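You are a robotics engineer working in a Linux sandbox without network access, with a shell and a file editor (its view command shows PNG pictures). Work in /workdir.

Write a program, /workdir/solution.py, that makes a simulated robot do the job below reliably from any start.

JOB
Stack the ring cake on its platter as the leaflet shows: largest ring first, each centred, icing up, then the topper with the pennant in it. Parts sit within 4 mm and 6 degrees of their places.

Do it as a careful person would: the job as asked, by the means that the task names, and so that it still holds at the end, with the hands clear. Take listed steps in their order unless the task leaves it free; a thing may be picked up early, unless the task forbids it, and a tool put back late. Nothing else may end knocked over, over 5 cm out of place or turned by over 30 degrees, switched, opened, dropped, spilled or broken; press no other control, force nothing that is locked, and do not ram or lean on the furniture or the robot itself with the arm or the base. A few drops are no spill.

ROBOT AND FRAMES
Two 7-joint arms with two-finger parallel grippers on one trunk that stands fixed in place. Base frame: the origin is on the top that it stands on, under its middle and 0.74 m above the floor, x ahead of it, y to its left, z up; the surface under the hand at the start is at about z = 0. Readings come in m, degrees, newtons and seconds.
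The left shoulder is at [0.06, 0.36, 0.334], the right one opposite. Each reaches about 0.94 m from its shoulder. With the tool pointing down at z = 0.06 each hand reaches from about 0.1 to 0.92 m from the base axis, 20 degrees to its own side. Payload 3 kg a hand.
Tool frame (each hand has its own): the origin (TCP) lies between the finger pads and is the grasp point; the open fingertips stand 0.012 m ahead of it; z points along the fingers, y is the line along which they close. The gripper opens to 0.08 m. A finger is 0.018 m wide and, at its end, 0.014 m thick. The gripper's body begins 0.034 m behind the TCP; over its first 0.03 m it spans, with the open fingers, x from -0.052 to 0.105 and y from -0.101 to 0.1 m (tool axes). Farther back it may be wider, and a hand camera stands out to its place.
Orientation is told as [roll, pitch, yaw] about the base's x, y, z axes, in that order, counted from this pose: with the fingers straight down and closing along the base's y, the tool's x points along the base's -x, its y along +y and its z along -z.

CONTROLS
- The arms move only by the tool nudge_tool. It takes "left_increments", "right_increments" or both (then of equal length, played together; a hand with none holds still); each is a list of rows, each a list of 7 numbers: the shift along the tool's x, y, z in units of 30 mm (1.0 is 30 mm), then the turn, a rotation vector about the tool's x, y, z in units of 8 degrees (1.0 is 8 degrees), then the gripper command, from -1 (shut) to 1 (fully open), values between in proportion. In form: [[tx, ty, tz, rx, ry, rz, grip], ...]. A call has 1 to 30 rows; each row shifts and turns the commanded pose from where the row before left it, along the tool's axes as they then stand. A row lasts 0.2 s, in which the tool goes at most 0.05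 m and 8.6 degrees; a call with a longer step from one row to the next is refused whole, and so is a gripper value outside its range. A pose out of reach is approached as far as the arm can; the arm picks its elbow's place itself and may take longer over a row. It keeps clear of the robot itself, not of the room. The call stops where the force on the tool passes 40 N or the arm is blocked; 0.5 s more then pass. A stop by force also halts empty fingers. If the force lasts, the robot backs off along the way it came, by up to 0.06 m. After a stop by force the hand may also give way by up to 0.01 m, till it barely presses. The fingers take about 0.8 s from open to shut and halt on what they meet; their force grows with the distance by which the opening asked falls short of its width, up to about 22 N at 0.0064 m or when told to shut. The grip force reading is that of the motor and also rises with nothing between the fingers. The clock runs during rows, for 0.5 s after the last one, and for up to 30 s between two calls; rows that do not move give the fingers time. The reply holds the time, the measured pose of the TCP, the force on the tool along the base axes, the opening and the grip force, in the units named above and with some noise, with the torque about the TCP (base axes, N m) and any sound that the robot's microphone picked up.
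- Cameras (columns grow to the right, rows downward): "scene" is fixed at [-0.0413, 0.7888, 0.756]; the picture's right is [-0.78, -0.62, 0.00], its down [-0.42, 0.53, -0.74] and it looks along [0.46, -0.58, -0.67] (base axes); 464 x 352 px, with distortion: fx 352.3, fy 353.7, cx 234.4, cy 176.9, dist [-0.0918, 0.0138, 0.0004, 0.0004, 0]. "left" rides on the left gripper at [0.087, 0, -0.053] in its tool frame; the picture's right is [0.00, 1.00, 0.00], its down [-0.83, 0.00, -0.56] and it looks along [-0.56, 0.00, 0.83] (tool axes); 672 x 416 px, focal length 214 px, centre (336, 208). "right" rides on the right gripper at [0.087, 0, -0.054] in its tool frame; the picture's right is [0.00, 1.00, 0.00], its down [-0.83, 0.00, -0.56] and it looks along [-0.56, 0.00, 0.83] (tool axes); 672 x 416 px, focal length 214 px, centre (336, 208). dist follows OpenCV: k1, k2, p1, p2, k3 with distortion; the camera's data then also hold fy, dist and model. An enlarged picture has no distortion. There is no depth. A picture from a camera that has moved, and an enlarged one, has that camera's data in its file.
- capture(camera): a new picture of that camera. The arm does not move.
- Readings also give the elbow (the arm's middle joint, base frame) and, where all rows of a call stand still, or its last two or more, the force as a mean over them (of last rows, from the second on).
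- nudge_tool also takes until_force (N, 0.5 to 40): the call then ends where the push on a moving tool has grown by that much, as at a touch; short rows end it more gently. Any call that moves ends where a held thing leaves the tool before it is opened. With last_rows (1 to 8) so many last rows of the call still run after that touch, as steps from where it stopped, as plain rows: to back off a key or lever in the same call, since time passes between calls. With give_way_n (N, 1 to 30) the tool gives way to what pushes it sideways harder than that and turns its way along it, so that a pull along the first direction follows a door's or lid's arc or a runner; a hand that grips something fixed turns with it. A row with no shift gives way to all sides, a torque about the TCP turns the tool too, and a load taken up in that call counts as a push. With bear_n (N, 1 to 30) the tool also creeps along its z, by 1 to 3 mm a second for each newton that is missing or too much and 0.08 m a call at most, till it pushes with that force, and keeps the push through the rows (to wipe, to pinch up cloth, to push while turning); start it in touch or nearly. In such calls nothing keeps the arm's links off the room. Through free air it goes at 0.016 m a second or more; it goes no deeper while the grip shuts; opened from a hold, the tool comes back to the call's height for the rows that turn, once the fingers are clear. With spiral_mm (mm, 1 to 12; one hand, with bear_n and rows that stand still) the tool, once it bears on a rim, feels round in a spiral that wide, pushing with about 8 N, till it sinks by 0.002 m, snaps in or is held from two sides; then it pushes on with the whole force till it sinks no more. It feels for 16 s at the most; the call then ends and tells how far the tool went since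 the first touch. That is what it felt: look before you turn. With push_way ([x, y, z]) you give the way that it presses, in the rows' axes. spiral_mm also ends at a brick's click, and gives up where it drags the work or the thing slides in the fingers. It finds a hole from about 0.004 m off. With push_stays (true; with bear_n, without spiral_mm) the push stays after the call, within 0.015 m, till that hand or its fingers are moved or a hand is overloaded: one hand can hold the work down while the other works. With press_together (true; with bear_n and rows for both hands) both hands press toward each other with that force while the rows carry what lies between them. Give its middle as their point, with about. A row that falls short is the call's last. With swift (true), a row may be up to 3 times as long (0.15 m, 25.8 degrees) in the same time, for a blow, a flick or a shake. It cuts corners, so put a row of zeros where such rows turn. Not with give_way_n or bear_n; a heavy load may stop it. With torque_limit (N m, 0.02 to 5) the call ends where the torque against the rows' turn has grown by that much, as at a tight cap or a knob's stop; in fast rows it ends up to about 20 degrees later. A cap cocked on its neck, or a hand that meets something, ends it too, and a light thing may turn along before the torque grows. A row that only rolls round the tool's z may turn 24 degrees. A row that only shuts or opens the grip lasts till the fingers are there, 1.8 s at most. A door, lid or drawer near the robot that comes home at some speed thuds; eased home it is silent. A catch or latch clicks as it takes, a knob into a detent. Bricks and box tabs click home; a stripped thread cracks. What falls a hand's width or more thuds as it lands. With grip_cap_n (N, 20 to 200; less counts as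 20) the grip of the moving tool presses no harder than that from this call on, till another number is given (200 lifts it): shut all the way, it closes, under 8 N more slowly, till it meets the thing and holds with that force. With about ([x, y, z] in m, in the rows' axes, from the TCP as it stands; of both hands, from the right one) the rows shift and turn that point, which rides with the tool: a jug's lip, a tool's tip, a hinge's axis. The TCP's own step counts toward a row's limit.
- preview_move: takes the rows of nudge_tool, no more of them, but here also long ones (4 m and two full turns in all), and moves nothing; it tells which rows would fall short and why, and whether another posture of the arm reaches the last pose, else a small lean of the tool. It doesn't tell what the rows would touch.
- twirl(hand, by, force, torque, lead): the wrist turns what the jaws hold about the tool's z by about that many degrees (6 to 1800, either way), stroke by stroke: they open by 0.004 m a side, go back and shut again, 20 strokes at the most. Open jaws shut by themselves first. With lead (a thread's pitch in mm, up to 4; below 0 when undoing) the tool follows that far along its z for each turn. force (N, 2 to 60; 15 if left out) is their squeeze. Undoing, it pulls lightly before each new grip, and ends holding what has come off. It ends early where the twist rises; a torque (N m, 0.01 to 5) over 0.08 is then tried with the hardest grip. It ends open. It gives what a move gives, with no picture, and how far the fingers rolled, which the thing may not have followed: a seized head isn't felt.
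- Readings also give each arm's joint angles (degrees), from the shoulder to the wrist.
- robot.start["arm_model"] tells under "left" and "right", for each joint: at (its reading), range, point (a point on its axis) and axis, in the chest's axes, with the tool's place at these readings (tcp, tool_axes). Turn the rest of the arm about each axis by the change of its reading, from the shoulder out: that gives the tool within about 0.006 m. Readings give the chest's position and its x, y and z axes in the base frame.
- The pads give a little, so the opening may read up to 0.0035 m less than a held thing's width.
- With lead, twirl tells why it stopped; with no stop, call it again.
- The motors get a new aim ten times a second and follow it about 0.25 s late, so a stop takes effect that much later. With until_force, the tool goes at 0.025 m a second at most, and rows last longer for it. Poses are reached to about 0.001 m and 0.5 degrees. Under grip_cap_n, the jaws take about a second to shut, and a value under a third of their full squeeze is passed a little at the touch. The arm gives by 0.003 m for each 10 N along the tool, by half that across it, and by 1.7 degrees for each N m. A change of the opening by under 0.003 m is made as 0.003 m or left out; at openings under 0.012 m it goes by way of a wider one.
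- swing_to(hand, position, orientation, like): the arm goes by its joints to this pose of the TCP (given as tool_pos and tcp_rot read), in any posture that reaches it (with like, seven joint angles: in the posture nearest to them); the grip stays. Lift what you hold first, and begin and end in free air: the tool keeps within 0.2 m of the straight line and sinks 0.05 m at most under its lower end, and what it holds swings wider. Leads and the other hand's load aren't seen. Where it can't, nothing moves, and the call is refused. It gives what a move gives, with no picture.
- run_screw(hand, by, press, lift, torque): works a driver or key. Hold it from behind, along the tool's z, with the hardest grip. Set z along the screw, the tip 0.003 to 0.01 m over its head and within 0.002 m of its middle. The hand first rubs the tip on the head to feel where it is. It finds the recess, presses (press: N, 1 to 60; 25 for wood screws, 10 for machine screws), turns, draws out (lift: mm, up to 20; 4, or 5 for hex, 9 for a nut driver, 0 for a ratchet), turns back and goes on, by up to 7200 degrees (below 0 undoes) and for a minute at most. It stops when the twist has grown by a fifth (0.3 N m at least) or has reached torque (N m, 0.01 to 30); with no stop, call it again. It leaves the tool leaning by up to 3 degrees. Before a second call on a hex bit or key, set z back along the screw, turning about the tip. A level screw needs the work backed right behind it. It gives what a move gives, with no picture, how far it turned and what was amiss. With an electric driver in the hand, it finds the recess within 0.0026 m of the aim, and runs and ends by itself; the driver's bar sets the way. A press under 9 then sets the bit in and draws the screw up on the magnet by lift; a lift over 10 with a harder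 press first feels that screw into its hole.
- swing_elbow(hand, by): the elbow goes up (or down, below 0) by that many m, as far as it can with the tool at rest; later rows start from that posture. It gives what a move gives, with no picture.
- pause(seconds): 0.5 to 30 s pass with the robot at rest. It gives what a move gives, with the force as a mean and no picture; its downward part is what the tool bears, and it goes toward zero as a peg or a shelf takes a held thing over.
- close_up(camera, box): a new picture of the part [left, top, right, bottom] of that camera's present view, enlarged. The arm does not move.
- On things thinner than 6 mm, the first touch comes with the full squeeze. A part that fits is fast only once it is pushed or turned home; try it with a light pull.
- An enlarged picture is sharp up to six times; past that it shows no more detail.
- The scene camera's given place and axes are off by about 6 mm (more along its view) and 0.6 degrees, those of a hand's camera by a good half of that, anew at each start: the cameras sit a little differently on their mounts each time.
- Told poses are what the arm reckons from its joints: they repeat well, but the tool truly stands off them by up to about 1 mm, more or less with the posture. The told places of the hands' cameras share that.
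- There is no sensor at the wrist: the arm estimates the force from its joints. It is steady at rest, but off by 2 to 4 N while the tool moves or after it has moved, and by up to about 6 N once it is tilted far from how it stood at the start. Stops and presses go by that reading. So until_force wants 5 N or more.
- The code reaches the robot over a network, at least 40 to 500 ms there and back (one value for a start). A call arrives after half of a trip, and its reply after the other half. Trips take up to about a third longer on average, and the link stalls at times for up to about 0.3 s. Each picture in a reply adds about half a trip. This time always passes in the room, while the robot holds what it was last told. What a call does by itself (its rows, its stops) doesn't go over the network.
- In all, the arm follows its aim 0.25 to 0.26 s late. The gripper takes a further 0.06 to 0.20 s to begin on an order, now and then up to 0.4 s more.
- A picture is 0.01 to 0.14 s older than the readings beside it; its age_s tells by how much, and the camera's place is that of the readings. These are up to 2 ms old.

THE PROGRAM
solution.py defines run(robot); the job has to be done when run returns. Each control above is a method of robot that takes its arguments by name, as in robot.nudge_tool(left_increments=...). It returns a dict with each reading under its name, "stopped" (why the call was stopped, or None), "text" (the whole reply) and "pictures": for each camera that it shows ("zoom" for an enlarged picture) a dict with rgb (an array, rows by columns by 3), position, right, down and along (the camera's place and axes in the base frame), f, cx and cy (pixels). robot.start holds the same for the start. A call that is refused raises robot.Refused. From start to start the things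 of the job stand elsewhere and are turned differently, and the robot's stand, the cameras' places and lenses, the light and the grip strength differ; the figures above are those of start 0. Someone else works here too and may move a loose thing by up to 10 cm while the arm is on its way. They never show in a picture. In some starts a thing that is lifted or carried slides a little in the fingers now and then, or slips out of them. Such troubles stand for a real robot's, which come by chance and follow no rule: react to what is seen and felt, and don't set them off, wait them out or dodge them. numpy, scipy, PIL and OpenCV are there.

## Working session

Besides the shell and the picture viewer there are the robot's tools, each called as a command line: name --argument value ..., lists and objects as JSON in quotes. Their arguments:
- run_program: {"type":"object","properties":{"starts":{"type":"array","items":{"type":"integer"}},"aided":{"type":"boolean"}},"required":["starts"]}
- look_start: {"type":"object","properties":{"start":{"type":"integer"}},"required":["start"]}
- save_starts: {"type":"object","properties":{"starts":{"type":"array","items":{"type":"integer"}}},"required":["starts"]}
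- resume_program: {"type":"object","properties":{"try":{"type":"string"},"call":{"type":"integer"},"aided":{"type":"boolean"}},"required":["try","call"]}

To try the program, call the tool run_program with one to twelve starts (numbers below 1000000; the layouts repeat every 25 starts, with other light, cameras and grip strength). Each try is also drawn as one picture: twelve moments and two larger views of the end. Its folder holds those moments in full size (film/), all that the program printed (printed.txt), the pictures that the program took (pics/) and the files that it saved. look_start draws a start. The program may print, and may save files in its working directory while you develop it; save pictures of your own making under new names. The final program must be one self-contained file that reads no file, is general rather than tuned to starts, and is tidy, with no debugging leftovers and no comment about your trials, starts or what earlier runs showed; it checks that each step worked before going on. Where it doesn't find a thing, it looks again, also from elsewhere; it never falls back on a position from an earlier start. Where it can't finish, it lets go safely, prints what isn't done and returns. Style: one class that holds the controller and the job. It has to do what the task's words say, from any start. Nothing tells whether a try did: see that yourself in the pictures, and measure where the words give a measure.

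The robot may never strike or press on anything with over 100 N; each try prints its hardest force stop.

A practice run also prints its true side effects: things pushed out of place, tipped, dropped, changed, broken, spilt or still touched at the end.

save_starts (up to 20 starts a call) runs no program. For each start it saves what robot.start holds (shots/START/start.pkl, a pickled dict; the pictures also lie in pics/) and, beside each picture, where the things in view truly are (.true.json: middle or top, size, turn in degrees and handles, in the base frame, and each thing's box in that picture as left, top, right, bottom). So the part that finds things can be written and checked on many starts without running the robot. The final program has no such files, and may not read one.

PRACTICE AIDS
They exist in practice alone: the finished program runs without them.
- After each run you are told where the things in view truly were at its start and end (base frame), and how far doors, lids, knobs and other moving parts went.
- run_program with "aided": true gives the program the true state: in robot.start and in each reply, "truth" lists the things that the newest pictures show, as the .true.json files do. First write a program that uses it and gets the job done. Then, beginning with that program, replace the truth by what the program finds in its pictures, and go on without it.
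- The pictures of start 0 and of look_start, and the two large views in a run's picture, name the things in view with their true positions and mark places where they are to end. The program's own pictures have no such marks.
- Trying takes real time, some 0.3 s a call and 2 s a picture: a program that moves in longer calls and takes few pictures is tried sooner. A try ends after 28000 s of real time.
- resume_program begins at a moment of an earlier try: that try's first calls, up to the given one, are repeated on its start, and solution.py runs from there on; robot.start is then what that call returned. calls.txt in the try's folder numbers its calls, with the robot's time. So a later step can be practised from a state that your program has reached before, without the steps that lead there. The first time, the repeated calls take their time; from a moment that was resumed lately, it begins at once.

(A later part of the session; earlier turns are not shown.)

```bash
cd /workdir; ls; wc -l job.py; sed -n 1,330p job.py
```

```text
__pycache__
aid1.py
an11.py
an12.py
calls.py
col.py
crop.py
d0.pkl
dev.py
dev0.py
dev_v1.py
e.py
ed.py
edit1.py
exp.py
exp2.py
exp3.py
fake.py
ik.py
job.py
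job_old.py
job_v1.py
job_v2.py
lay.py
m0.npy
m0.png
m1.png
meas.py
meas2.py
mon.py
mont.py
off.py
pics
rel.py
rep.sh
runs
shots
slips.py
slots
solution.py
solution_fallback.py
start0
stub.py
t1.py
t10.py
t11.py
t12.py
t13.py
t14.py
t15.py
t16.py
t17.py
t18.py
t19.py
t2.py
t3.py
t4.py
t5.py
t6.py
t7.py
t8.py
t9.py
vis.py
vw.py
1031 job.py
"""Stacks a ring cake on its platter and crowns it with the topper and the pennant."""
from itertools import product
from types import SimpleNamespace

import cv2
import numpy as np
from scipy.spatial.transform import Rotation

UP = np.array([0.0, 0.0, 1.0])
FINGERS_DOWN = np.diag([-1.0, 1.0, -1.0])
HANDS = ("right", "left")
SIDE = {"right": -1, "left": 1}
OTHER = {"right": "left", "left": "right"}
CAMERA = np.array([0.087, 0.0, -0.053])
SWING_HEIGHT = 0.32

BOARD_HEIGHT = 0.005
RINGS = tuple(range(150, 40, -10))
PARTS = (*RINGS, "topper", "pennant")
WIDEST_ACROSS = 70
WIDEST_STAGGERED = 80
RING_HEIGHT = 0.013
RING_WALL = 0.0168
PLATTER_HEIGHT = 0.020
TOPPER_HEIGHT = 0.031
PEG_LENGTH = 0.010
SOCKET_DEPTH = 0.026
TIP_AHEAD = 0.012
FINGER_HALF = 0.009
FINGER_THICK = 0.01345
TOPPER_RADIUS = 0.0119
STICK_RADIUS = 0.003
KNOB = np.array([0.0, 0.0, 0.082])

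# Colour contrasts, as weights on the logarithms of red, green and blue.
WARM = np.array([1.0, 0.0, -1.0])
RED = np.array([1.0, -1.0, 0.0])
LIGHT = np.full(3, 1 / 3)
ANY = np.zeros(3)


def frame(position, rotation=None):
    pose = np.eye(4)
    pose[:3, 3] = position
    if rotation is not None:
        pose[:3, :3] = rotation
    return pose


def turn(vector):
    return Rotation.from_rotvec(vector).as_matrix()


def facing(yaw, pitch=0.0):
    return Rotation.from_euler("yz", [pitch, yaw], degrees=True).as_matrix() @ FINGERS_DOWN


def raised(pose, height):
    return frame(height * UP) @ pose


def upright(pose):
    """Tells whether a thing stands, rather than lies."""
    return pose[2, 2] > 0.8


def sideways(pose):
    """Tells whether a hand's fingers point to the side, rather than down."""
    return pose[2, 2] > -0.7


def between(before, after):
    """The shift and the rotation vector that lead from one pose to another, in the axes of the first."""
    change = np.linalg.inv(before) @ after
    return change[:3, 3], Rotation.from_matrix(change[:3, :3]).as_rotvec()


def waypoints(path, step):
    """Fills a path with poses that are one row's shift and turn apart at the most."""
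    poses = path[:1]
    for before, after in zip(path, path[1:]):
        shift, spin = between(before, after)
        count = int(np.ceil(max(np.linalg.norm(shift) / step, np.degrees(np.linalg.norm(spin)) / 8.3) - 1e-6))
        poses += [before @ frame(part * shift, turn(part * spin)) for part in np.linspace(0, 1, count + 1)[1:]]
    return poses


def place_points(pose, points):
    return points @ pose[:3, :3].T + pose[:3, 3]


def circle(radius, height, count):
    angle = np.linspace(0, 2 * np.pi, count, endpoint=False)
    return np.c_[radius * np.cos(angle), radius * np.sin(angle), np.full(count, height)]


def unit(vectors):
    return vectors / np.maximum(np.linalg.norm(vectors, axis=-1, keepdims=True), 1e-12)


def longest_run(flags):
    """The first and last index of the longest stretch of true values."""
    changes = np.flatnonzero(np.diff(np.r_[0, flags, 0, 1, 0].astype(int))).reshape(-1, 2)
    return changes[np.diff(changes).argmax()] - [0, 1]


def rim_edge(eye, radius, height, count, side=0):
    """A level circle seen from `eye`: its points and outward normals; with `side`, its near (1) or far (-1) part."""
    points = circle(radius, height, count)
    facing_eye = np.sum(unit(points - height * UP) * unit(eye - points), axis=1)
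    points = points[{0: facing_eye < 2, 1: facing_eye > 0.25, -1: facing_eye < -0.02}[side]]
    return points, unit(np.cross(points - eye, np.cross(UP, points)))


def side_edges(eye, radius, heights):
    """The two sides of an upright cylinder seen from `eye`."""
    toward, distance = unit(eye * [1, 1, 0]), np.hypot(*eye[:2])
    if distance < 3 * radius:
        return np.zeros((0, 3)), np.zeros((0, 3))
    aside = np.cross(UP, toward) * np.sqrt(1 - (radius / distance) ** 2)
    normals = np.repeat(toward * radius / distance + [aside, -aside], len(heights), axis=0)
    return radius * normals + np.outer(np.tile(heights, 2), UP), normals


def foot_edge(eye, radius):
    """The rounded lower end of an upright stick seen from `eye`."""
    ray = unit(radius * UP - eye)
    across = unit(np.cross(ray, UP))
    normals = circle(1, 0, 32)[:, :2] @ [across, np.cross(ray, across)]
    normals = normals[normals[:, 2] < -0.05]
    return radius * (UP + normals), normals


def ring_edges(eye, size):
    """The inner and outer outline of a ring, whose wall is a rectangle with rounded corners in section."""
    middle = size / 2000 - RING_WALL / 2
    outward = np.tile(circle(1, 0, max(48, size * 2 // 3)), (2, 1))
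    sight = np.c_[outward @ eye - middle, np.full(len(outward), eye[2] - RING_HEIGHT / 2)]
    sides, spread = np.repeat([1, -1], len(outward) // 2), np.pi / 2
    for _ in range(3):
        angle = np.arctan2(sight[:, 1], sight[:, 0]) + sides * spread
        normal = np.c_[np.cos(angle), np.sin(angle)]
        corner = np.where(normal[:, 1:] > 0, 0.0055, 0.004)
        section = np.sign(normal) * ([RING_WALL / 2 - 0.0002, RING_HEIGHT / 2] - corner) + corner * normal
        spread = np.arccos(np.minimum(np.sum(section * normal, axis=1) / np.linalg.norm(sight, axis=1), 1))
    section += [middle, RING_HEIGHT / 2]
    return section[:, :1] * outward + section[:, 1:] * UP, normal[:, :1] * outward + normal[:, 1:] * UP


def fences(board):
    """Points that mark off the leaflet behind the board and the trug, with what is in it, at the board's right end."""
    (near, right), (far, left) = board
    leaflet = [[far + 0.01 + z / 2, (left + right) / 2 + y, z, 0]
               for y in np.arange(-0.225, 0.23, 0.015) for z in np.arange(0, 0.27, 0.015)]
    trug = [[x, right - out, z, 0] for x in np.arange(near - 0.015, far + 0.03, 0.015)
            for out, z in ((0.01, 0.02), (0.01, 0.035), (0.01, 0.05), (0.01, 0.065), (0.03, 0.07), (0.06, 0.08), (0.09, 0.085))]
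    return np.array(leaflet + trug)


class RingCake:
    def __init__(self, robot):
        self.robot = robot
        self.readings = robot.start
        chest = np.array(robot.start["chest position"])
        self.shoulder = {h: chest + robot.start["arm_model"][h]["point"][0] for h in HANDS}
        self.aim = {h: self.tool(h) for h in HANDS}
        self.opening = {h: 0.08 for h in HANDS}
        self.held = {h: None for h in HANDS}
        self.working = set(HANDS)
        self.things = {}
        self.fixtures = np.zeros((0, 4))
        self.board = None
        self.area = None
        self.stack = []
        self.fallen = False
        self.mount = {h: np.eye(4) for h in HANDS}
        self.camera = {h: self.view(h, robot.start["pictures"][h]) for h in HANDS}

    # ------------------------------------------------------------------ controller

    def tool(self, hand):
        rotation = Rotation.from_euler("xyz", self.readings[hand + "_tcp_rot"], degrees=True)
        return frame(self.readings[hand + "_tool_pos"], rotation.as_matrix() @ FINGERS_DOWN)

    def nudge(self, hand, rows, **options):
        self.readings = self.robot.nudge_tool(**{hand + "_increments": rows}, **options)
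        return self.readings["stopped"]

    def move(self, hand, path, step=0.04, settle=1, **options):
        """Moves a hand through a list of poses. Fails if it meets something, falls short or loses its load."""
        for _ in range(12):
            poses = waypoints([self.aim[hand], *path], step)
            poses += poses[-1:] * settle
            rows = [np.r_[shift / 0.03, np.degrees(spin) / 8, self.opening[hand] / 0.04 - 1].tolist()
                    for shift, spin in map(between, poses, poses[1:31])]
            stopped = self.nudge(hand, rows, **options) if rows else None
            self.aim[hand], path = poses[len(rows)], poses[len(rows) + 1:]
            if stopped or np.linalg.norm((self.tool(hand) - self.aim[hand])[:3, 3]) > 0.004:
                self.aim[hand] = self.tool(hand)
                if "left the tool" not in str(stopped) or not self.feels_hold(hand):
                    return False
                nearest = np.linalg.norm((poses - self.aim[hand]) * [0.3, 0.3, 0.3, 1], axis=(1, 2)).argmin()
                path = poses[nearest + 1:] or poses[-1:]
            elif not path:
                return True
        return False

    def set_opening(self, hand, width):
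        self.opening[hand] = width
        if self.nudge(hand, [[0.0] * 6 + [float(width / 0.04 - 1)]] * 2):
            self.aim[hand] = self.tool(hand)
        return self.readings[hand + "_gripper_width"], self.readings[hand + "_gripper_force"]

    def feels_hold(self, hand):
        """Tells whether something keeps the fingers from closing or from spreading."""
        for _ in range(3):
            width, force = self.readings[hand + "_gripper_width"], self.readings[hand + "_gripper_force"]
            if (force > 0.35 and width > 0.004) or self.opening[hand] - width > 0.0006:
                return True
            self.readings = self.robot.pause(seconds=0.5)
        return False

    def posture(self, hand, pose):
        """How far the wrist is from the shoulder, across the tool and in all, and the angle of the last joint."""
        axis = pose[:3, 2]
        flange = pose[:3, 3] - 0.207 * axis - self.shoulder[hand]
        outward = pose[:3, :3].T @ flange
        across = np.hypot(*outward[:2]) - 0.088
        roll = (SIDE[hand] * np.degrees(np.arctan2(-outward[1], -outward[0])) + 225) % 360 - 225
        return across, np.hypot(across, outward[2]), roll

    def ease(self, hand, pose):
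        """Rates how well an arm reaches a pose: 1 with room to spare, below 0 not at all."""
        if sideways(pose):
            outward = (pose[:3, 3] - self.shoulder[hand]) * [1, 1, 0]
            aligned = unit(pose[:3, 2] * [1, 1, 0]) @ unit(turn(-0.9 * SIDE[hand] * UP) @ outward)
            return min((aligned - 0.95) / 0.05, (np.linalg.norm(outward) - 0.5) / 0.05, -2 * pose[2, 0])
        across, span, roll = self.posture(hand, pose)
        apart = np.hypot(*(pose[:3, 3] - 0.207 * pose[:3, 2] - self.shoulder[OTHER[hand]])[:2])
        near = min(across - 0.195, span - 0.222, apart - 0.235) / 0.03
        return min(near, (0.709 - span) / 0.06, (roll + 180) / 70, (95 - roll) / 50, 1.0)

    # ------------------------------------------------------------------ room

    def shape(self, name):
        if name in RINGS:
            parts = [(circle(name / 2000 - RING_WALL / 2, RING_HEIGHT / 2, name // 3), RING_WALL / 2)]
        elif name == "platter":
            parts = [(circle(radius, -0.01, count), 0.01) for radius, count in ((0.08, 60), (0.05, 20), (0.02, 8))]
        elif name == "topper":
            parts = [(circle(0.011, 0.003, 10), 0.005), (np.outer([0.001, 0.012, 0.022], UP), 0.012)]
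        else:
            flag = [[0, -out, z] for z in (0.058, 0.065, 0.072) for out in np.arange(0.006, 0.04, 0.006)]
            parts = [(np.outer(np.arange(0.004, 0.082, 0.004), UP), 0.0045), (np.array(flag), 0.004)]
        return np.vstack([np.c_[points, np.full(len(points), radius)] for points, radius in parts])

    def obstacles(self, *ignored):
        balls = [self.fixtures]
        for name, pose in self.things.items():
            if name not in ignored:
                shape = self.shape(name)
                balls.append(np.c_[place_points(pose, shape[:, :3]), shape[:, 3]])
        return np.vstack(balls)

    def hand_boxes(self, opening, load=None):
        spans = [(-0.02, 0.02, -0.102, 0.102, -0.11, -0.034), (-0.055, 0.03, -0.018, 0.018, -0.11, -0.05),
                 (0.02, 0.118, -0.016, 0.016, -0.1, -0.048), (-0.05, 0.05, -0.05, 0.093, -0.3, -0.11)]
        for side in (1, -1):
            for half, thick, back, front in ((0.009, 0.014, -0.008, TIP_AHEAD), (0.0105, 0.021, -0.02, -0.008),
                                             (0.0105, 0.026, -0.034, -0.02)):
                spans.append((-half, half, *sorted((side * opening / 2, side * (opening / 2 + thick))), back, front))
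        spans = np.array(spans)
        centres, halves = (spans[:, ::2] + spans[:, 1::2]) / 2, (spans[:, 1::2] - spans[:, ::2]) / 2
        if load:
            shape = self.shape(load[0])[::2]
            centres = np.vstack([centres, place_points(load[1], shape[:, :3])])
            halves = np.vstack([halves, 0.8 * np.repeat(shape[:, 3:], 3, axis=1)])
        return centres, halves

    def clearance(self, pose, boxes, balls):
        local = (balls[:, :3] - pose[:3, 3]) @ pose[:3, :3]
        near = (np.abs(local[:, :2]).max(1) < 0.18) & (local[:, 2] < 0.14)
        outside = np.abs(local[near, None] - boxes[0]) - boxes[1]
        gaps = np.linalg.norm(np.maximum(outside, 0), axis=2) + np.minimum(outside.max(2), 0) - balls[near, 3:]
        return gaps.min(initial=0.05)

    def travel(self, hand, goal):
        for other in self.working - {hand}:
            self.park(other)
        self.working.add(hand)
        return self.swing(hand, goal)

    def swing(self, hand, goal):
        """Brings a hand to a pose by its joints, high above everything."""
        start, above = (raised(pose, max(0, SWING_HEIGHT + 0.1 * sideways(pose) - pose[2, 3]))
                        for pose in (self.aim[hand], goal))
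        if not self.move(hand, [start], step=0.048, settle=0):
            return False
        flange = above[:3, 3] - 0.207 * above[:3, 2] - self.shoulder[hand]
        wrist = (100, 60, -140) if sideways(goal) else (0, 60, self.posture(hand, above)[2])
        like = np.r_[-SIDE[hand] * np.degrees(np.arctan2(flange[1], flange[0])), 0, 0, 120, wrist]
        angles = Rotation.from_matrix(above[:3, :3] @ FINGERS_DOWN).as_euler("xyz", degrees=True)
        try:
            self.readings = self.robot.swing_to(hand=hand, position=above[:3, 3].tolist(),
                                                orientation=angles.tolist(), like=like.tolist())
        except self.robot.Refused:
            return not sideways(goal) and self.cross(hand, goal)
        self.aim[hand] = self.tool(hand) if self.readings["stopped"] else above
        return not self.readings["stopped"] and self.move(hand, [goal], step=0.048)

    def cross(self, hand, goal):
        start, load, base = self.aim[hand], self.held[hand], self.shoulder[hand]
        ends = np.array([start[:3, 3], goal[:3, 3]]) - base
        swing = np.radians(SIDE[hand] * (self.posture(hand, goal)[2] - self.posture(hand, start)[2]))
        swing += np.diff(np.arctan2(ends[:, 1], ends[:, 0]))[0]
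        lean = Rotation.from_matrix((turn(swing * UP) @ start[:3, :3]).T @ goal[:3, :3]).as_rotvec()
        step = 0.028 if load else 0.04
        count = int(max(np.linalg.norm((ends[1] - ends[0])[:2]) / step,
                        np.degrees(np.hypot(swing, np.linalg.norm(lean))) / 7.5)) + 1
        nearest = min(0.34, *np.hypot(ends[:, 0], ends[:, 1]))
        boxes = self.hand_boxes(self.opening[hand], load)
        balls = self.obstacles(load and load[0])
        margin, floor = (0.016, 0.028) if load else (0.025, 0.05)
        path = []
        for part in np.linspace(0, 1, count + 1):
            point = ends[0] + part * (ends[1] - ends[0])
            point[:2] *= max(1, nearest / np.hypot(*point[:2]))
            pose = frame(base + point, turn(part * swing * UP) @ start[:3, :3] @ turn(part * lean))
            if load:
                pose[2, 3] = min(start[2, 3], goal[2, 3])
```

```bash
cd /workdir; sed -n 330,700p job.py
```

```text
                pose[2, 3] = min(start[2, 3], goal[2, 3])
            lowest = (place_points(pose, boxes[0])[:, 2] - boxes[1] @ np.abs(pose[2, :3])).min()
            pose[2, 3] += max(0, BOARD_HEIGHT + floor - lowest)
            while self.clearance(pose, boxes, balls) < margin and pose[2, 3] < 0.4:
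                pose[2, 3] += 0.005
            path.append(pose)
        heights = np.array([pose[2, 3] for pose in path])
        heights = np.max([heights, np.r_[heights[1:], 0], np.r_[0, heights[:-1]]], axis=0)
        heights = np.minimum(np.maximum.accumulate(heights), np.maximum.accumulate(heights[::-1])[::-1])
        for pose, height in zip(path, heights):
            pose[2, 3] = height
        return self.move(hand, path + [goal], step=0.04 if load else 0.048)

    def park(self, hand):
        base = self.shoulder[hand]
        self.working.discard(hand)
        return self.swing(hand, frame(base + [0.13, 0.35 * SIDE[hand], 0.02], facing(30 * SIDE[hand])))

    def look_down(self, hand, spot, height):
        """Brings a camera, that of `hand` if it can, over a spot, facing down, and takes a picture."""
        balls = self.obstacles()
        for hand in (hand, OTHER[hand]):
            boxes, roll = self.hand_boxes(self.opening[hand]), self.posture(hand, self.aim[hand])[2]
            poses = [frame(np.r_[spot[:2], height] - facing(yaw, 20) @ CAMERA, facing(yaw, 20)) for yaw in range(0, 360, 15)]
            poses = [pose for pose in poses if self.ease(hand, pose) > 0 and self.clearance(pose, boxes, balls) > 0.025]
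            poses.sort(key=lambda pose: abs(self.posture(hand, pose)[2] - roll) / 180 - self.ease(hand, pose))
            if poses and not self.held[hand] and self.travel(hand, poses[0]):
                return self.look(hand)
        return None

    # ------------------------------------------------------------------ vision

    def view(self, hand, picture):
        axes = Rotation.from_matrix(np.c_[picture["right"], picture["down"], picture["along"]]).as_matrix()
        return SimpleNamespace(hand=hand, tool=self.tool(hand), opening=self.readings[hand + "_gripper_width"],
                               eye=frame(picture["position"], axes) @ self.mount[hand],
                               f=picture["f"], centre=np.array([picture["cx"], picture["cy"]]) - 0.5,
                               colour=np.log(np.asarray(picture["rgb"], np.float32) + 8))

    def look(self, hand, point=None, zoom=1.0):
        """Takes a picture with a hand's camera, enlarged round a point if one is given."""
        if point is None:
            return self.view(hand, self.robot.capture(camera=hand)["pictures"][hand])
        camera = self.camera[hand]
        size = np.array(camera.colour.shape[1::-1])
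        pixel = self.project(camera, place_points(camera.tool @ np.linalg.inv(self.tool(hand)), point))
        half = size / zoom / 2
        pixel = np.clip(np.nan_to_num(pixel), half, size - half)
        box = [*(pixel - half).tolist(), *(pixel + half).tolist()]
        return self.view(hand, self.robot.close_up(camera=hand, box=box)["pictures"]["zoom"])

    def project(self, view, points):
        local = (points - view.eye[:3, 3]) @ view.eye[:3, :3]
        return view.centre + view.f * local[..., :2] / np.where(local[..., 2:] > 0.02, local[..., 2:], np.nan)

    def sample(self, view, points):
        """The colours seen at a table of points; NaN outside the picture."""
        if not points.size:
            return points
        pixels = np.nan_to_num(self.project(view, points), nan=-9).clip(-9, 9000).astype(np.float32)
        return cv2.remap(view.colour, pixels, None, cv2.INTER_LINEAR, borderValue=(np.nan,) * 3)

    def outline(self, name, pose, eye):
        """A thing's edges seen from `eye`, in its own frame: points, normals, and the contrast that falls across."""
        eye = place_points(np.linalg.inv(pose), eye)
        if name in self.stack and name in RINGS:
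            points, normals = ring_edges(eye, name)
            inner = np.hypot(points[:, 0], points[:, 1]) < name / 2000 - RING_WALL / 2
            parts = [(points[inner], normals[inner], WARM if name > 130 else LIGHT)]
        elif name in RINGS:
            parts = [(*ring_edges(eye, name), WARM)]
        elif name == "platter":
            parts = [(*rim_edge(eye, 0.0795, 0, 120), LIGHT), (*rim_edge(eye, 0.083, 0, 120), -LIGHT)]
        elif name == "topper":
            side = -1 if eye[2] > TOPPER_HEIGHT else 1
            parts = [(*rim_edge(eye, TOPPER_RADIUS, TOPPER_HEIGHT, 48, side), -side * RED),
                     (*rim_edge(eye, TOPPER_RADIUS, 0.0231, 48, 1), RED),
                     (*rim_edge(eye, TOPPER_RADIUS, 0.0159, 48, 1), -RED),
                     (*rim_edge(eye, TOPPER_RADIUS, 0.0071, 48, 1), RED),
                     (*side_edges(eye, TOPPER_RADIUS, np.r_[0.009:0.0151:0.001, 0.024:0.0301:0.001]), RED)]
            if unit(eye - TOPPER_HEIGHT * UP)[2] > 0.2:
                parts.append((*rim_edge(eye, 0.00345, TOPPER_HEIGHT, 32), -LIGHT))
        else:
            grips = [np.linalg.inv(load[1])[2, 3] for load in self.held.values() if load and load[0] == name]
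            bare = grips or not upright(pose)
            top = 0.014 if grips and unit(eye[:2])[1] < -0.9 else min([0.071, *grips]) - 0.019
            parts = [(*side_edges(eye, STICK_RADIUS, np.arange(0.003 if bare else 0.029, top, 0.001)), ANY),
                     (*side_edges(eye, 0.0045, KNOB[2] + np.linspace(-0.001, 0.001, 5)), WARM)]
            if bare:
                parts.append((*foot_edge(eye, STICK_RADIUS), ANY))
        return [np.vstack([np.broadcast_to(part[column], part[0].shape) for part in parts]) for column in range(3)]

    def hidden(self, view, points, balls):
        """Tells which points lie behind one of the balls or behind a finger of the hand that looks."""
        rays = points - view.eye[:3, 3]
        length = np.linalg.norm(rays, axis=1, keepdims=True)
        centres = balls[:, :3] - view.eye[:3, 3]
        along = rays / length @ centres.T
        behind = (np.sum(centres ** 2, axis=1) - along ** 2 < balls[:, 3] ** 2) & (along < length - balls[:, 3])
        centres, halves = (part[4:] for part in self.hand_boxes(view.opening))
        centres = centres - place_points(np.linalg.inv(view.tool), view.eye[:3, 3])
        rays = (rays @ view.tool[:3, :3])[:, None] + 1e-9
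        middle, half = centres / rays, np.abs(halves / rays)
        return behind.any(1) | ((middle - half).max(2) < np.minimum((middle + half).min(2), 1)).any(1)

    def edges(self, view, name, pose, reach, balls):
        """Searches across a thing's expected outline.

        Returns the outline's visible points, their normals, the offsets of the edges found (NaN where
        there is none) and the size of a pixel there.
        """
        points, normals, contrast = self.outline(name, pose, view.eye[:3, 3])
        points, normals = place_points(pose, points), normals @ pose[:3, :3].T
        pixel = 1e-4 / np.linalg.norm(self.project(view, points + 1e-4 * normals) - self.project(view, points), axis=1)
        step = np.maximum(np.nan_to_num(pixel) / 2, reach / 16)
        ticks = np.arange(-21, 22)
        colours = self.sample(view, points[:, None] + (step[:, None] * ticks)[..., None] * normals[:, None])
        visible = np.isfinite(colours[:, 16:27]).all((1, 2)) & ~self.hidden(view, points, balls)
        points, normals, contrast, pixel, step, colours = (
            array[visible] for array in (points, normals, contrast, pixel, step, colours))
        inside = (colours[:, :-10] + colours[:, 2:-8]) / 2
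        change = np.nan_to_num(inside - (colours[:, 8:-2] + colours[:, 10:]) / 2)
        signed = contrast.any(1, keepdims=True)
        strength = np.where(signed, np.einsum("pkc,pc->pk", change, contrast), np.linalg.norm(change, axis=2))
        if name in RINGS or name == "pennant":
            strength *= (inside @ WARM > 0.3) & (inside @ RED < 0.6)
        distance = np.abs(ticks[5:-5]) * step[:, None] / np.maximum(reach, 2 * pixel)[:, None]
        best = np.argmax(strength * (1 - 0.3 * distance ** 2) * (distance <= 1), axis=1)
        rows = np.arange(len(best))
        window = np.exp(np.nan_to_num(colours[rows[:, None], best[:, None] + np.arange(11)]))
        fall = -np.diff(np.einsum("pkc,pc->pk", window, np.where(signed, contrast, change[rows, best])), axis=1)
        fall = np.maximum(fall - 0.4 * fall.max(1, keepdims=True), 0) + 1e-9
        offsets = (ticks[best] + fall @ np.arange(0.5, 10) / fall.sum(1)) * step
        return points, normals, np.where(strength[rows, best] > 0.25, offsets, np.nan), pixel

    def fit(self, views, guesses, reach=0.01, camera_error=(0.0005, 0.002)):
        """Refines the poses of things, and of the cameras on their mounts, by the edges in the views.

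        `guesses` gives each thing's pose and its spread (level, upright, tilt). Returns the poses, the
        share of each outline that was found, and the corrections of the two cameras.
        """
        spread = [[level, level, upright, tilt, tilt, 0] for _, (level, upright, tilt) in guesses.values()]
        spread = np.r_[np.ravel(spread), np.tile(np.repeat(camera_error, 3), 2)]
        state, poses, share = np.zeros(len(spread)), {}, {}
        for reach in (reach, reach, reach / 2, 0.003, 0.002, 0.001, None):
            steps = [frame(part[:3], turn(part[3:])) for part in state.reshape(-1, 6)]
            for (name, (pose, _)), change in zip(guesses.items(), state.reshape(-1, 6)):
                poses[name] = frame(pose[:3, 3] + change[:3], turn(pose[:3, :3] @ change[3:]) @ pose[:3, :3])
            if reach is None:
                return poses, share, dict(zip(HANDS, steps[-2:]))
            slopes, misses, tolerances = [], [], []
            for index, name in enumerate(guesses):
                balls, found = self.screens(name, poses), []
                for view in views:
                    camera = len(guesses) + HANDS.index(view.hand)
                    eye = view.eye @ steps[camera]
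                    points, normals, offsets, pixel = self.edges(SimpleNamespace(**{**vars(view), "eye": eye}),
                                                                 name, poses[name], reach, balls)
                    found.append(np.abs(offsets) < np.maximum(pixel, 0.0008))
                    slope = np.zeros((len(points), len(steps), 2, 3))
                    slope[:, index] = np.stack([normals, np.cross(points - poses[name][:3, 3], normals) @ poses[name][:3, :3]], axis=1)
                    slope[:, camera] = -np.stack([normals, np.cross(points - eye[:3, 3], normals)], axis=1) @ eye[:3, :3]
                    noise, seen = np.hypot(pixel, 0.0004), np.isfinite(offsets)
                    slopes.append((slope.reshape(-1, len(spread)) * spread / noise[:, None])[seen])
                    misses.append((offsets / noise)[seen])
                    tolerances.append((np.maximum(reach / 4, pixel / 2) / noise)[seen])
                found = np.concatenate(found)
                share[name] = found.sum() / max(len(found), 30)
            slopes, misses, tolerances = np.vstack(slopes), np.concatenate(misses), np.concatenate(tolerances)
            change = np.zeros(len(spread))
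            for _ in range(5):
                weighted = slopes.T / (1 + ((misses - slopes @ change) / tolerances) ** 2)
                change = np.linalg.solve(weighted @ slopes + np.eye(len(spread)),
                                         weighted @ misses - state / np.maximum(spread, 1e-12))
            state += change * spread

    def screens(self, name, poses):
        """The balls that may hide a part of the thing."""
        shapes = [np.zeros((0, 4))]
        on_top = name in self.stack or any(load and load[0] == name for load in self.held.values())
        for other, pose in {**self.things, **poses}.items():
            if other not in (name, "platter") and not (on_top and other in self.stack):
                shape = self.shape(other)
                shapes.append(np.c_[place_points(pose, shape[:, :3]), shape[:, 3]])
        return np.vstack(shapes)

    def probes(self, name, stance):
        """Pairs of points in a thing's frame, and the contrast that is expected from the first to the second."""
        if name in RINGS:
            middle = name / 2000 - RING_WALL / 2
            return [(circle(middle + side * 0.006, 0.008, 16), circle(middle + side * 0.0145, 0.008, 16), WARM / 0.8)
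                    for side in (1, -1)]
        if name == "platter":
            return [(circle(radius, 0, 32), circle(0.0812, 0, 32), LIGHT / 0.3) for radius in (0.076, 0.086)]
        if name == "topper" and upright(stance):
            return [(circle(0.006, 0.026, 12), circle(0.026, 0.026, 12), RED / 0.6)]
        if name == "topper":
            arc = circle(TOPPER_RADIUS, 0, 8)[3:6]
            low, white, high, flange = (arc + height * UP for height in (0.0115, 0.0195, 0.027, 0.003))
            return [(low, white, RED / 0.6), (high, white, RED / 0.6), (low, flange * [1.3, 1.3, 1], RED / 0.6),
                    (high[::2], high[::2] * [0, 2.4, 1], RED / 0.6), (flange * [1.3, 1.3, 1], low, LIGHT / 0.5)]
        flag = np.array([[0, -0.01, 0.059], [0, -0.01, 0.069], [0, -0.018, 0.064], [0, -0.028, 0.064]])
        pairs = [(np.outer([0.03, 0.037, 0.044, 0.05], UP), flag, WARM / 1.2), (np.tile(KNOB, (4, 1)), flag, WARM / 2)]
        if upright(stance):
            return pairs + [(np.tile(KNOB, (6, 1)), circle(0.01, KNOB[2], 6), WARM / 0.6)]
        stick = np.outer([0.005, 0.018, 0.032, 0.046, 0.082], UP)
        return pairs + [(stick, stick + [0, side * 0.009, 0], WARM / 0.6) for side in (1, -1)]

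    def ground(self, height):
        """A level grid of points, 2 mm apart, over the space ahead of the robot."""
        x, y = np.meshgrid(np.arange(0.08, 0.66, 0.002), np.arange(-0.5, 0.75, 0.002), indexing="ij")
        return np.stack([x, y, np.full_like(x, height)], axis=-1)

    def search(self, name, views, stances):
        """Slides a thing's probes over the board in each stance and returns the best pose with its score."""
        best, best_score, ground, area = None, 0.0, self.ground(0), self.area
        for other in set(RINGS) & set(self.things) - {name}:
            if name in RINGS and abs(other - name) < 35:
                area = area & (np.linalg.norm(ground[..., :2] - self.things[other][:2, 3], axis=2) > 0.015)
        for view in views:
            plans = {}
            for stance in stances:
                score, count = 0, 0
                for first, second, contrast in self.probes(name, stance):
                    for pair in zip(place_points(stance, first), place_points(stance, second)):
                        values = []
                        for x, y, z in np.rint(np.array(pair) / 0.002).astype(int):
                            key = (z, *contrast)
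                            if key not in plans:
                                plan = self.sample(view, self.ground(z * 0.002)) @ contrast.astype(np.float32)
                                plans[key] = np.pad(plan, 50, constant_values=np.nan)
                            values.append(plans[key][50 + x:x - 50, 50 + y:y - 50])
                        score, count = score + np.fmin(np.fmax(values[0] - values[1], 0), 1), count + 1
                score = cv2.GaussianBlur(score / count, (0, 0), 0.8) * area
                cell = np.unravel_index(score.argmax(), score.shape)
                if score[cell] > best_score:
                    best, best_score = frame(ground[cell]) @ stance, score[cell]
        return best, best_score

    # ------------------------------------------------------------------ finding

    def find_board(self, views):
        """Finds the board as the large cool-coloured patch on the table."""
        ground = self.ground(BOARD_HEIGHT)
        warmth = np.nan_to_num(np.fmin.reduce([self.sample(view, ground) @ WARM for view in views]), nan=1)
        level = np.percentile(warmth, 15)
        rows = longest_run((warmth < level + 0.12).mean(1) > 0.12)
        columns = longest_run((warmth[rows[0]:rows[1] + 1] < level + 0.35).mean(0) > 0.15)
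        if level > 0 or np.ptp(rows) < 120 or np.ptp(columns) < 350:
            return False
        self.board = ground[rows, columns, :2]
        self.area = np.all(np.abs(ground[..., :2] - self.board.mean(0)) < np.ptp(self.board, axis=0) / 2 + 0.02, axis=2)
        self.fixtures = fences(self.board)
        return True

    def stances(self, name):
        """The ways in which a thing may rest on the board, each as a list of poses; the usual one comes first."""
        if name == "pennant":
            ways = [(-0.001, [0], 30), (0.003, [89, -89], 6)]
        elif name == "topper":
            ways = [(0.013, [0], 360), (0.016, [99], 12)]
        elif name == "platter":
            ways = [(PLATTER_HEIGHT, [0], 360)]
        else:
            ways = [(0, [0], 360)]
        return [[frame((BOARD_HEIGHT + height) * UP, facing(heading, tilt) @ FINGERS_DOWN)
                 for tilt in tilts for heading in range(0, 360, step)] for height, tilts, step in ways]

    def spot(self, name, views, ways=None):
        """Searches the views for a thing, and notes the pose that explains the most of its outline."""
        best, best_share = None, 0.45
        for stances in ways or self.stances(name):
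            pose, score = self.search(name, views, stances)
            if score > 0.45 and best_share < 0.8:
                spread = (0.005, 0.002, 0.1) if pose[2, 2] < 0.99 else (0.005, 0, 0.03 * (name == "pennant"))
                poses, share, _ = self.fit(views, {name: (pose, spread)}, 0.004)
                if share[name] > best_share:
                    best, best_share = poses[name], share[name]
        if best is not None:
            self.note(name, best)
        return best is not None

    def note(self, name, pose):
        """Notes where a thing is; what stands on the platter goes with it."""
        if name == "platter" and self.stack:
            shift = frame(pose[:3, 3] - self.things[name][:3, 3])
            self.things.update({part: shift @ self.things[part] for part in self.stack})
        self.things[name] = pose

    def see(self, view, name):
        """Tells whether a resting thing is about where it was, and refines its place."""
        spread, reach = ((0.002, 0, 0.02), 0.003) if name == "pennant" else ((0.01, 0, 0), 0.01)
        if not upright(self.things[name]):
            spread, reach = (0.003, 0.0005, 0.04), 0.005
        poses, share, _ = self.fit([view], {name: (self.things[name], spread)}, reach)
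        found = share[name] > (0.25 if name == "pennant" else 0.45)
        if found:
            self.note(name, poses[name])
        return found

    def find(self, name):
        """Looks for a thing from above: first where it was last, then all along the board."""
        spots = [self.things[name][:2, 3]] if name in self.things else []
        spots += [self.board.mean(0) + shift for shift in ((0, 0), (0, 0.28), (0, -0.28), (-0.08, 0.14), (-0.08, -0.14))]
        for spot in spots:
            hand = "left" if spot[1] > 0.15 else "right"
            view = self.look_down(hand, spot, 0.36)
            if view and self.spot(name, [view]):
                if self.things[name][2, 2] > 0.99:
                    return True
                spot = self.things[name][:2, 3]
                views = [self.look_down(hand, spot + shift, 0.25) for shift in ((0.05, 0.07), (0.05, -0.07))]
                if self.spot(name, [view, *filter(None, views)]):
                    return True
        return False

    def survey(self):
        """Finds the board and the things on it, and calibrates the hands' cameras on the rings."""
        for x, pitch in ((0.42, 22), (0.38, 10), (0.46, 0)):
            views = [self.look(hand) for hand, y in (("right", -0.1), ("left", 0.34))
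                     if self.travel(hand, frame([x, y, 0.28], facing(0, pitch)))]
            if self.find_board(views):
                break
        else:
            return False
        for name in (*RINGS, "platter", "topper", "pennant"):
            pose, score = self.search(name, views, self.stances(name)[0])
            if score > 0.45:
                self.things[name] = pose
        for hand, y, yaw, pitch in (("left", 0.27, -110, 10), ("left", 0.17, 70, 0), ("right", -0.23, 110, 10), ("right", -0.03, -70, 0)):
            pose = frame([*(self.board.mean(0) + [0.04, y]), 0.16], facing(yaw, pitch))
            while self.clearance(pose, self.hand_boxes(self.opening[hand]), self.obstacles()) < 0.03:
                pose = raised(pose, 0.01)
            if self.travel(hand, pose):
                views.append(self.look(hand))
        rings = {name: (self.things[name], (0.01, 0.0002, 0)) for name in RINGS if name in self.things}
        if len(rings) < 3:
            return False
        self.mount = self.fit(views, rings, 0.012, camera_error=(0.004, 0.007))[2]
        for view in views:
            view.eye = view.eye @ self.mount[view.hand]
        for name in (*RINGS, "platter", "topper", "pennant"):
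            if not self.spot(name, views, self.stances(name)[:1]):
                self.things.pop(name, None)
        holders = [[*self.things[name][:2, 3], *size] for name, size in (("topper", (0.005, 0.024)), ("pennant", (0.01, 0.018)))
                   if name in self.things]
        self.fixtures = np.vstack([self.fixtures, *holders])
        return "platter" in self.things or self.find("platter")

    # ------------------------------------------------------------------ planning

    def seat(self, name):
        """The pose in which a part is to end. Each ring is turned against the one below, so that it beds in calmly."""
        platter = self.things["platter"][:3, 3]
        if name in RINGS:
            level = RINGS.index(name)
            return frame(platter + level * RING_HEIGHT * UP, turn(np.radians(15) * level * UP))
        if name == "topper":
            return frame([*(self.things[RINGS[-1]][:2, 3] + platter[:2]) / 2, platter[2] + len(RINGS) * RING_HEIGHT])
        return frame(place_points(self.things["topper"], (TOPPER_HEIGHT - SOCKET_DEPTH) * UP))

    def grip_plan(self, name):
        """Returns the opening to arrive with, the opening that holds, and the fingers' offset from the axis."""
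        if name == "topper":
            return 0.042, 0.017, 0.0
        if name == "pennant":
            return 0.024, 0.0, 0.0
        if name <= WIDEST_ACROSS:
            return min(0.08, name / 1000 + 0.018), name / 1000 - 0.005, 0.0
        hole = name / 2000 - RING_WALL
        reach = min(np.sqrt(hole ** 2 - FINGER_HALF ** 2), 0.0507)
```

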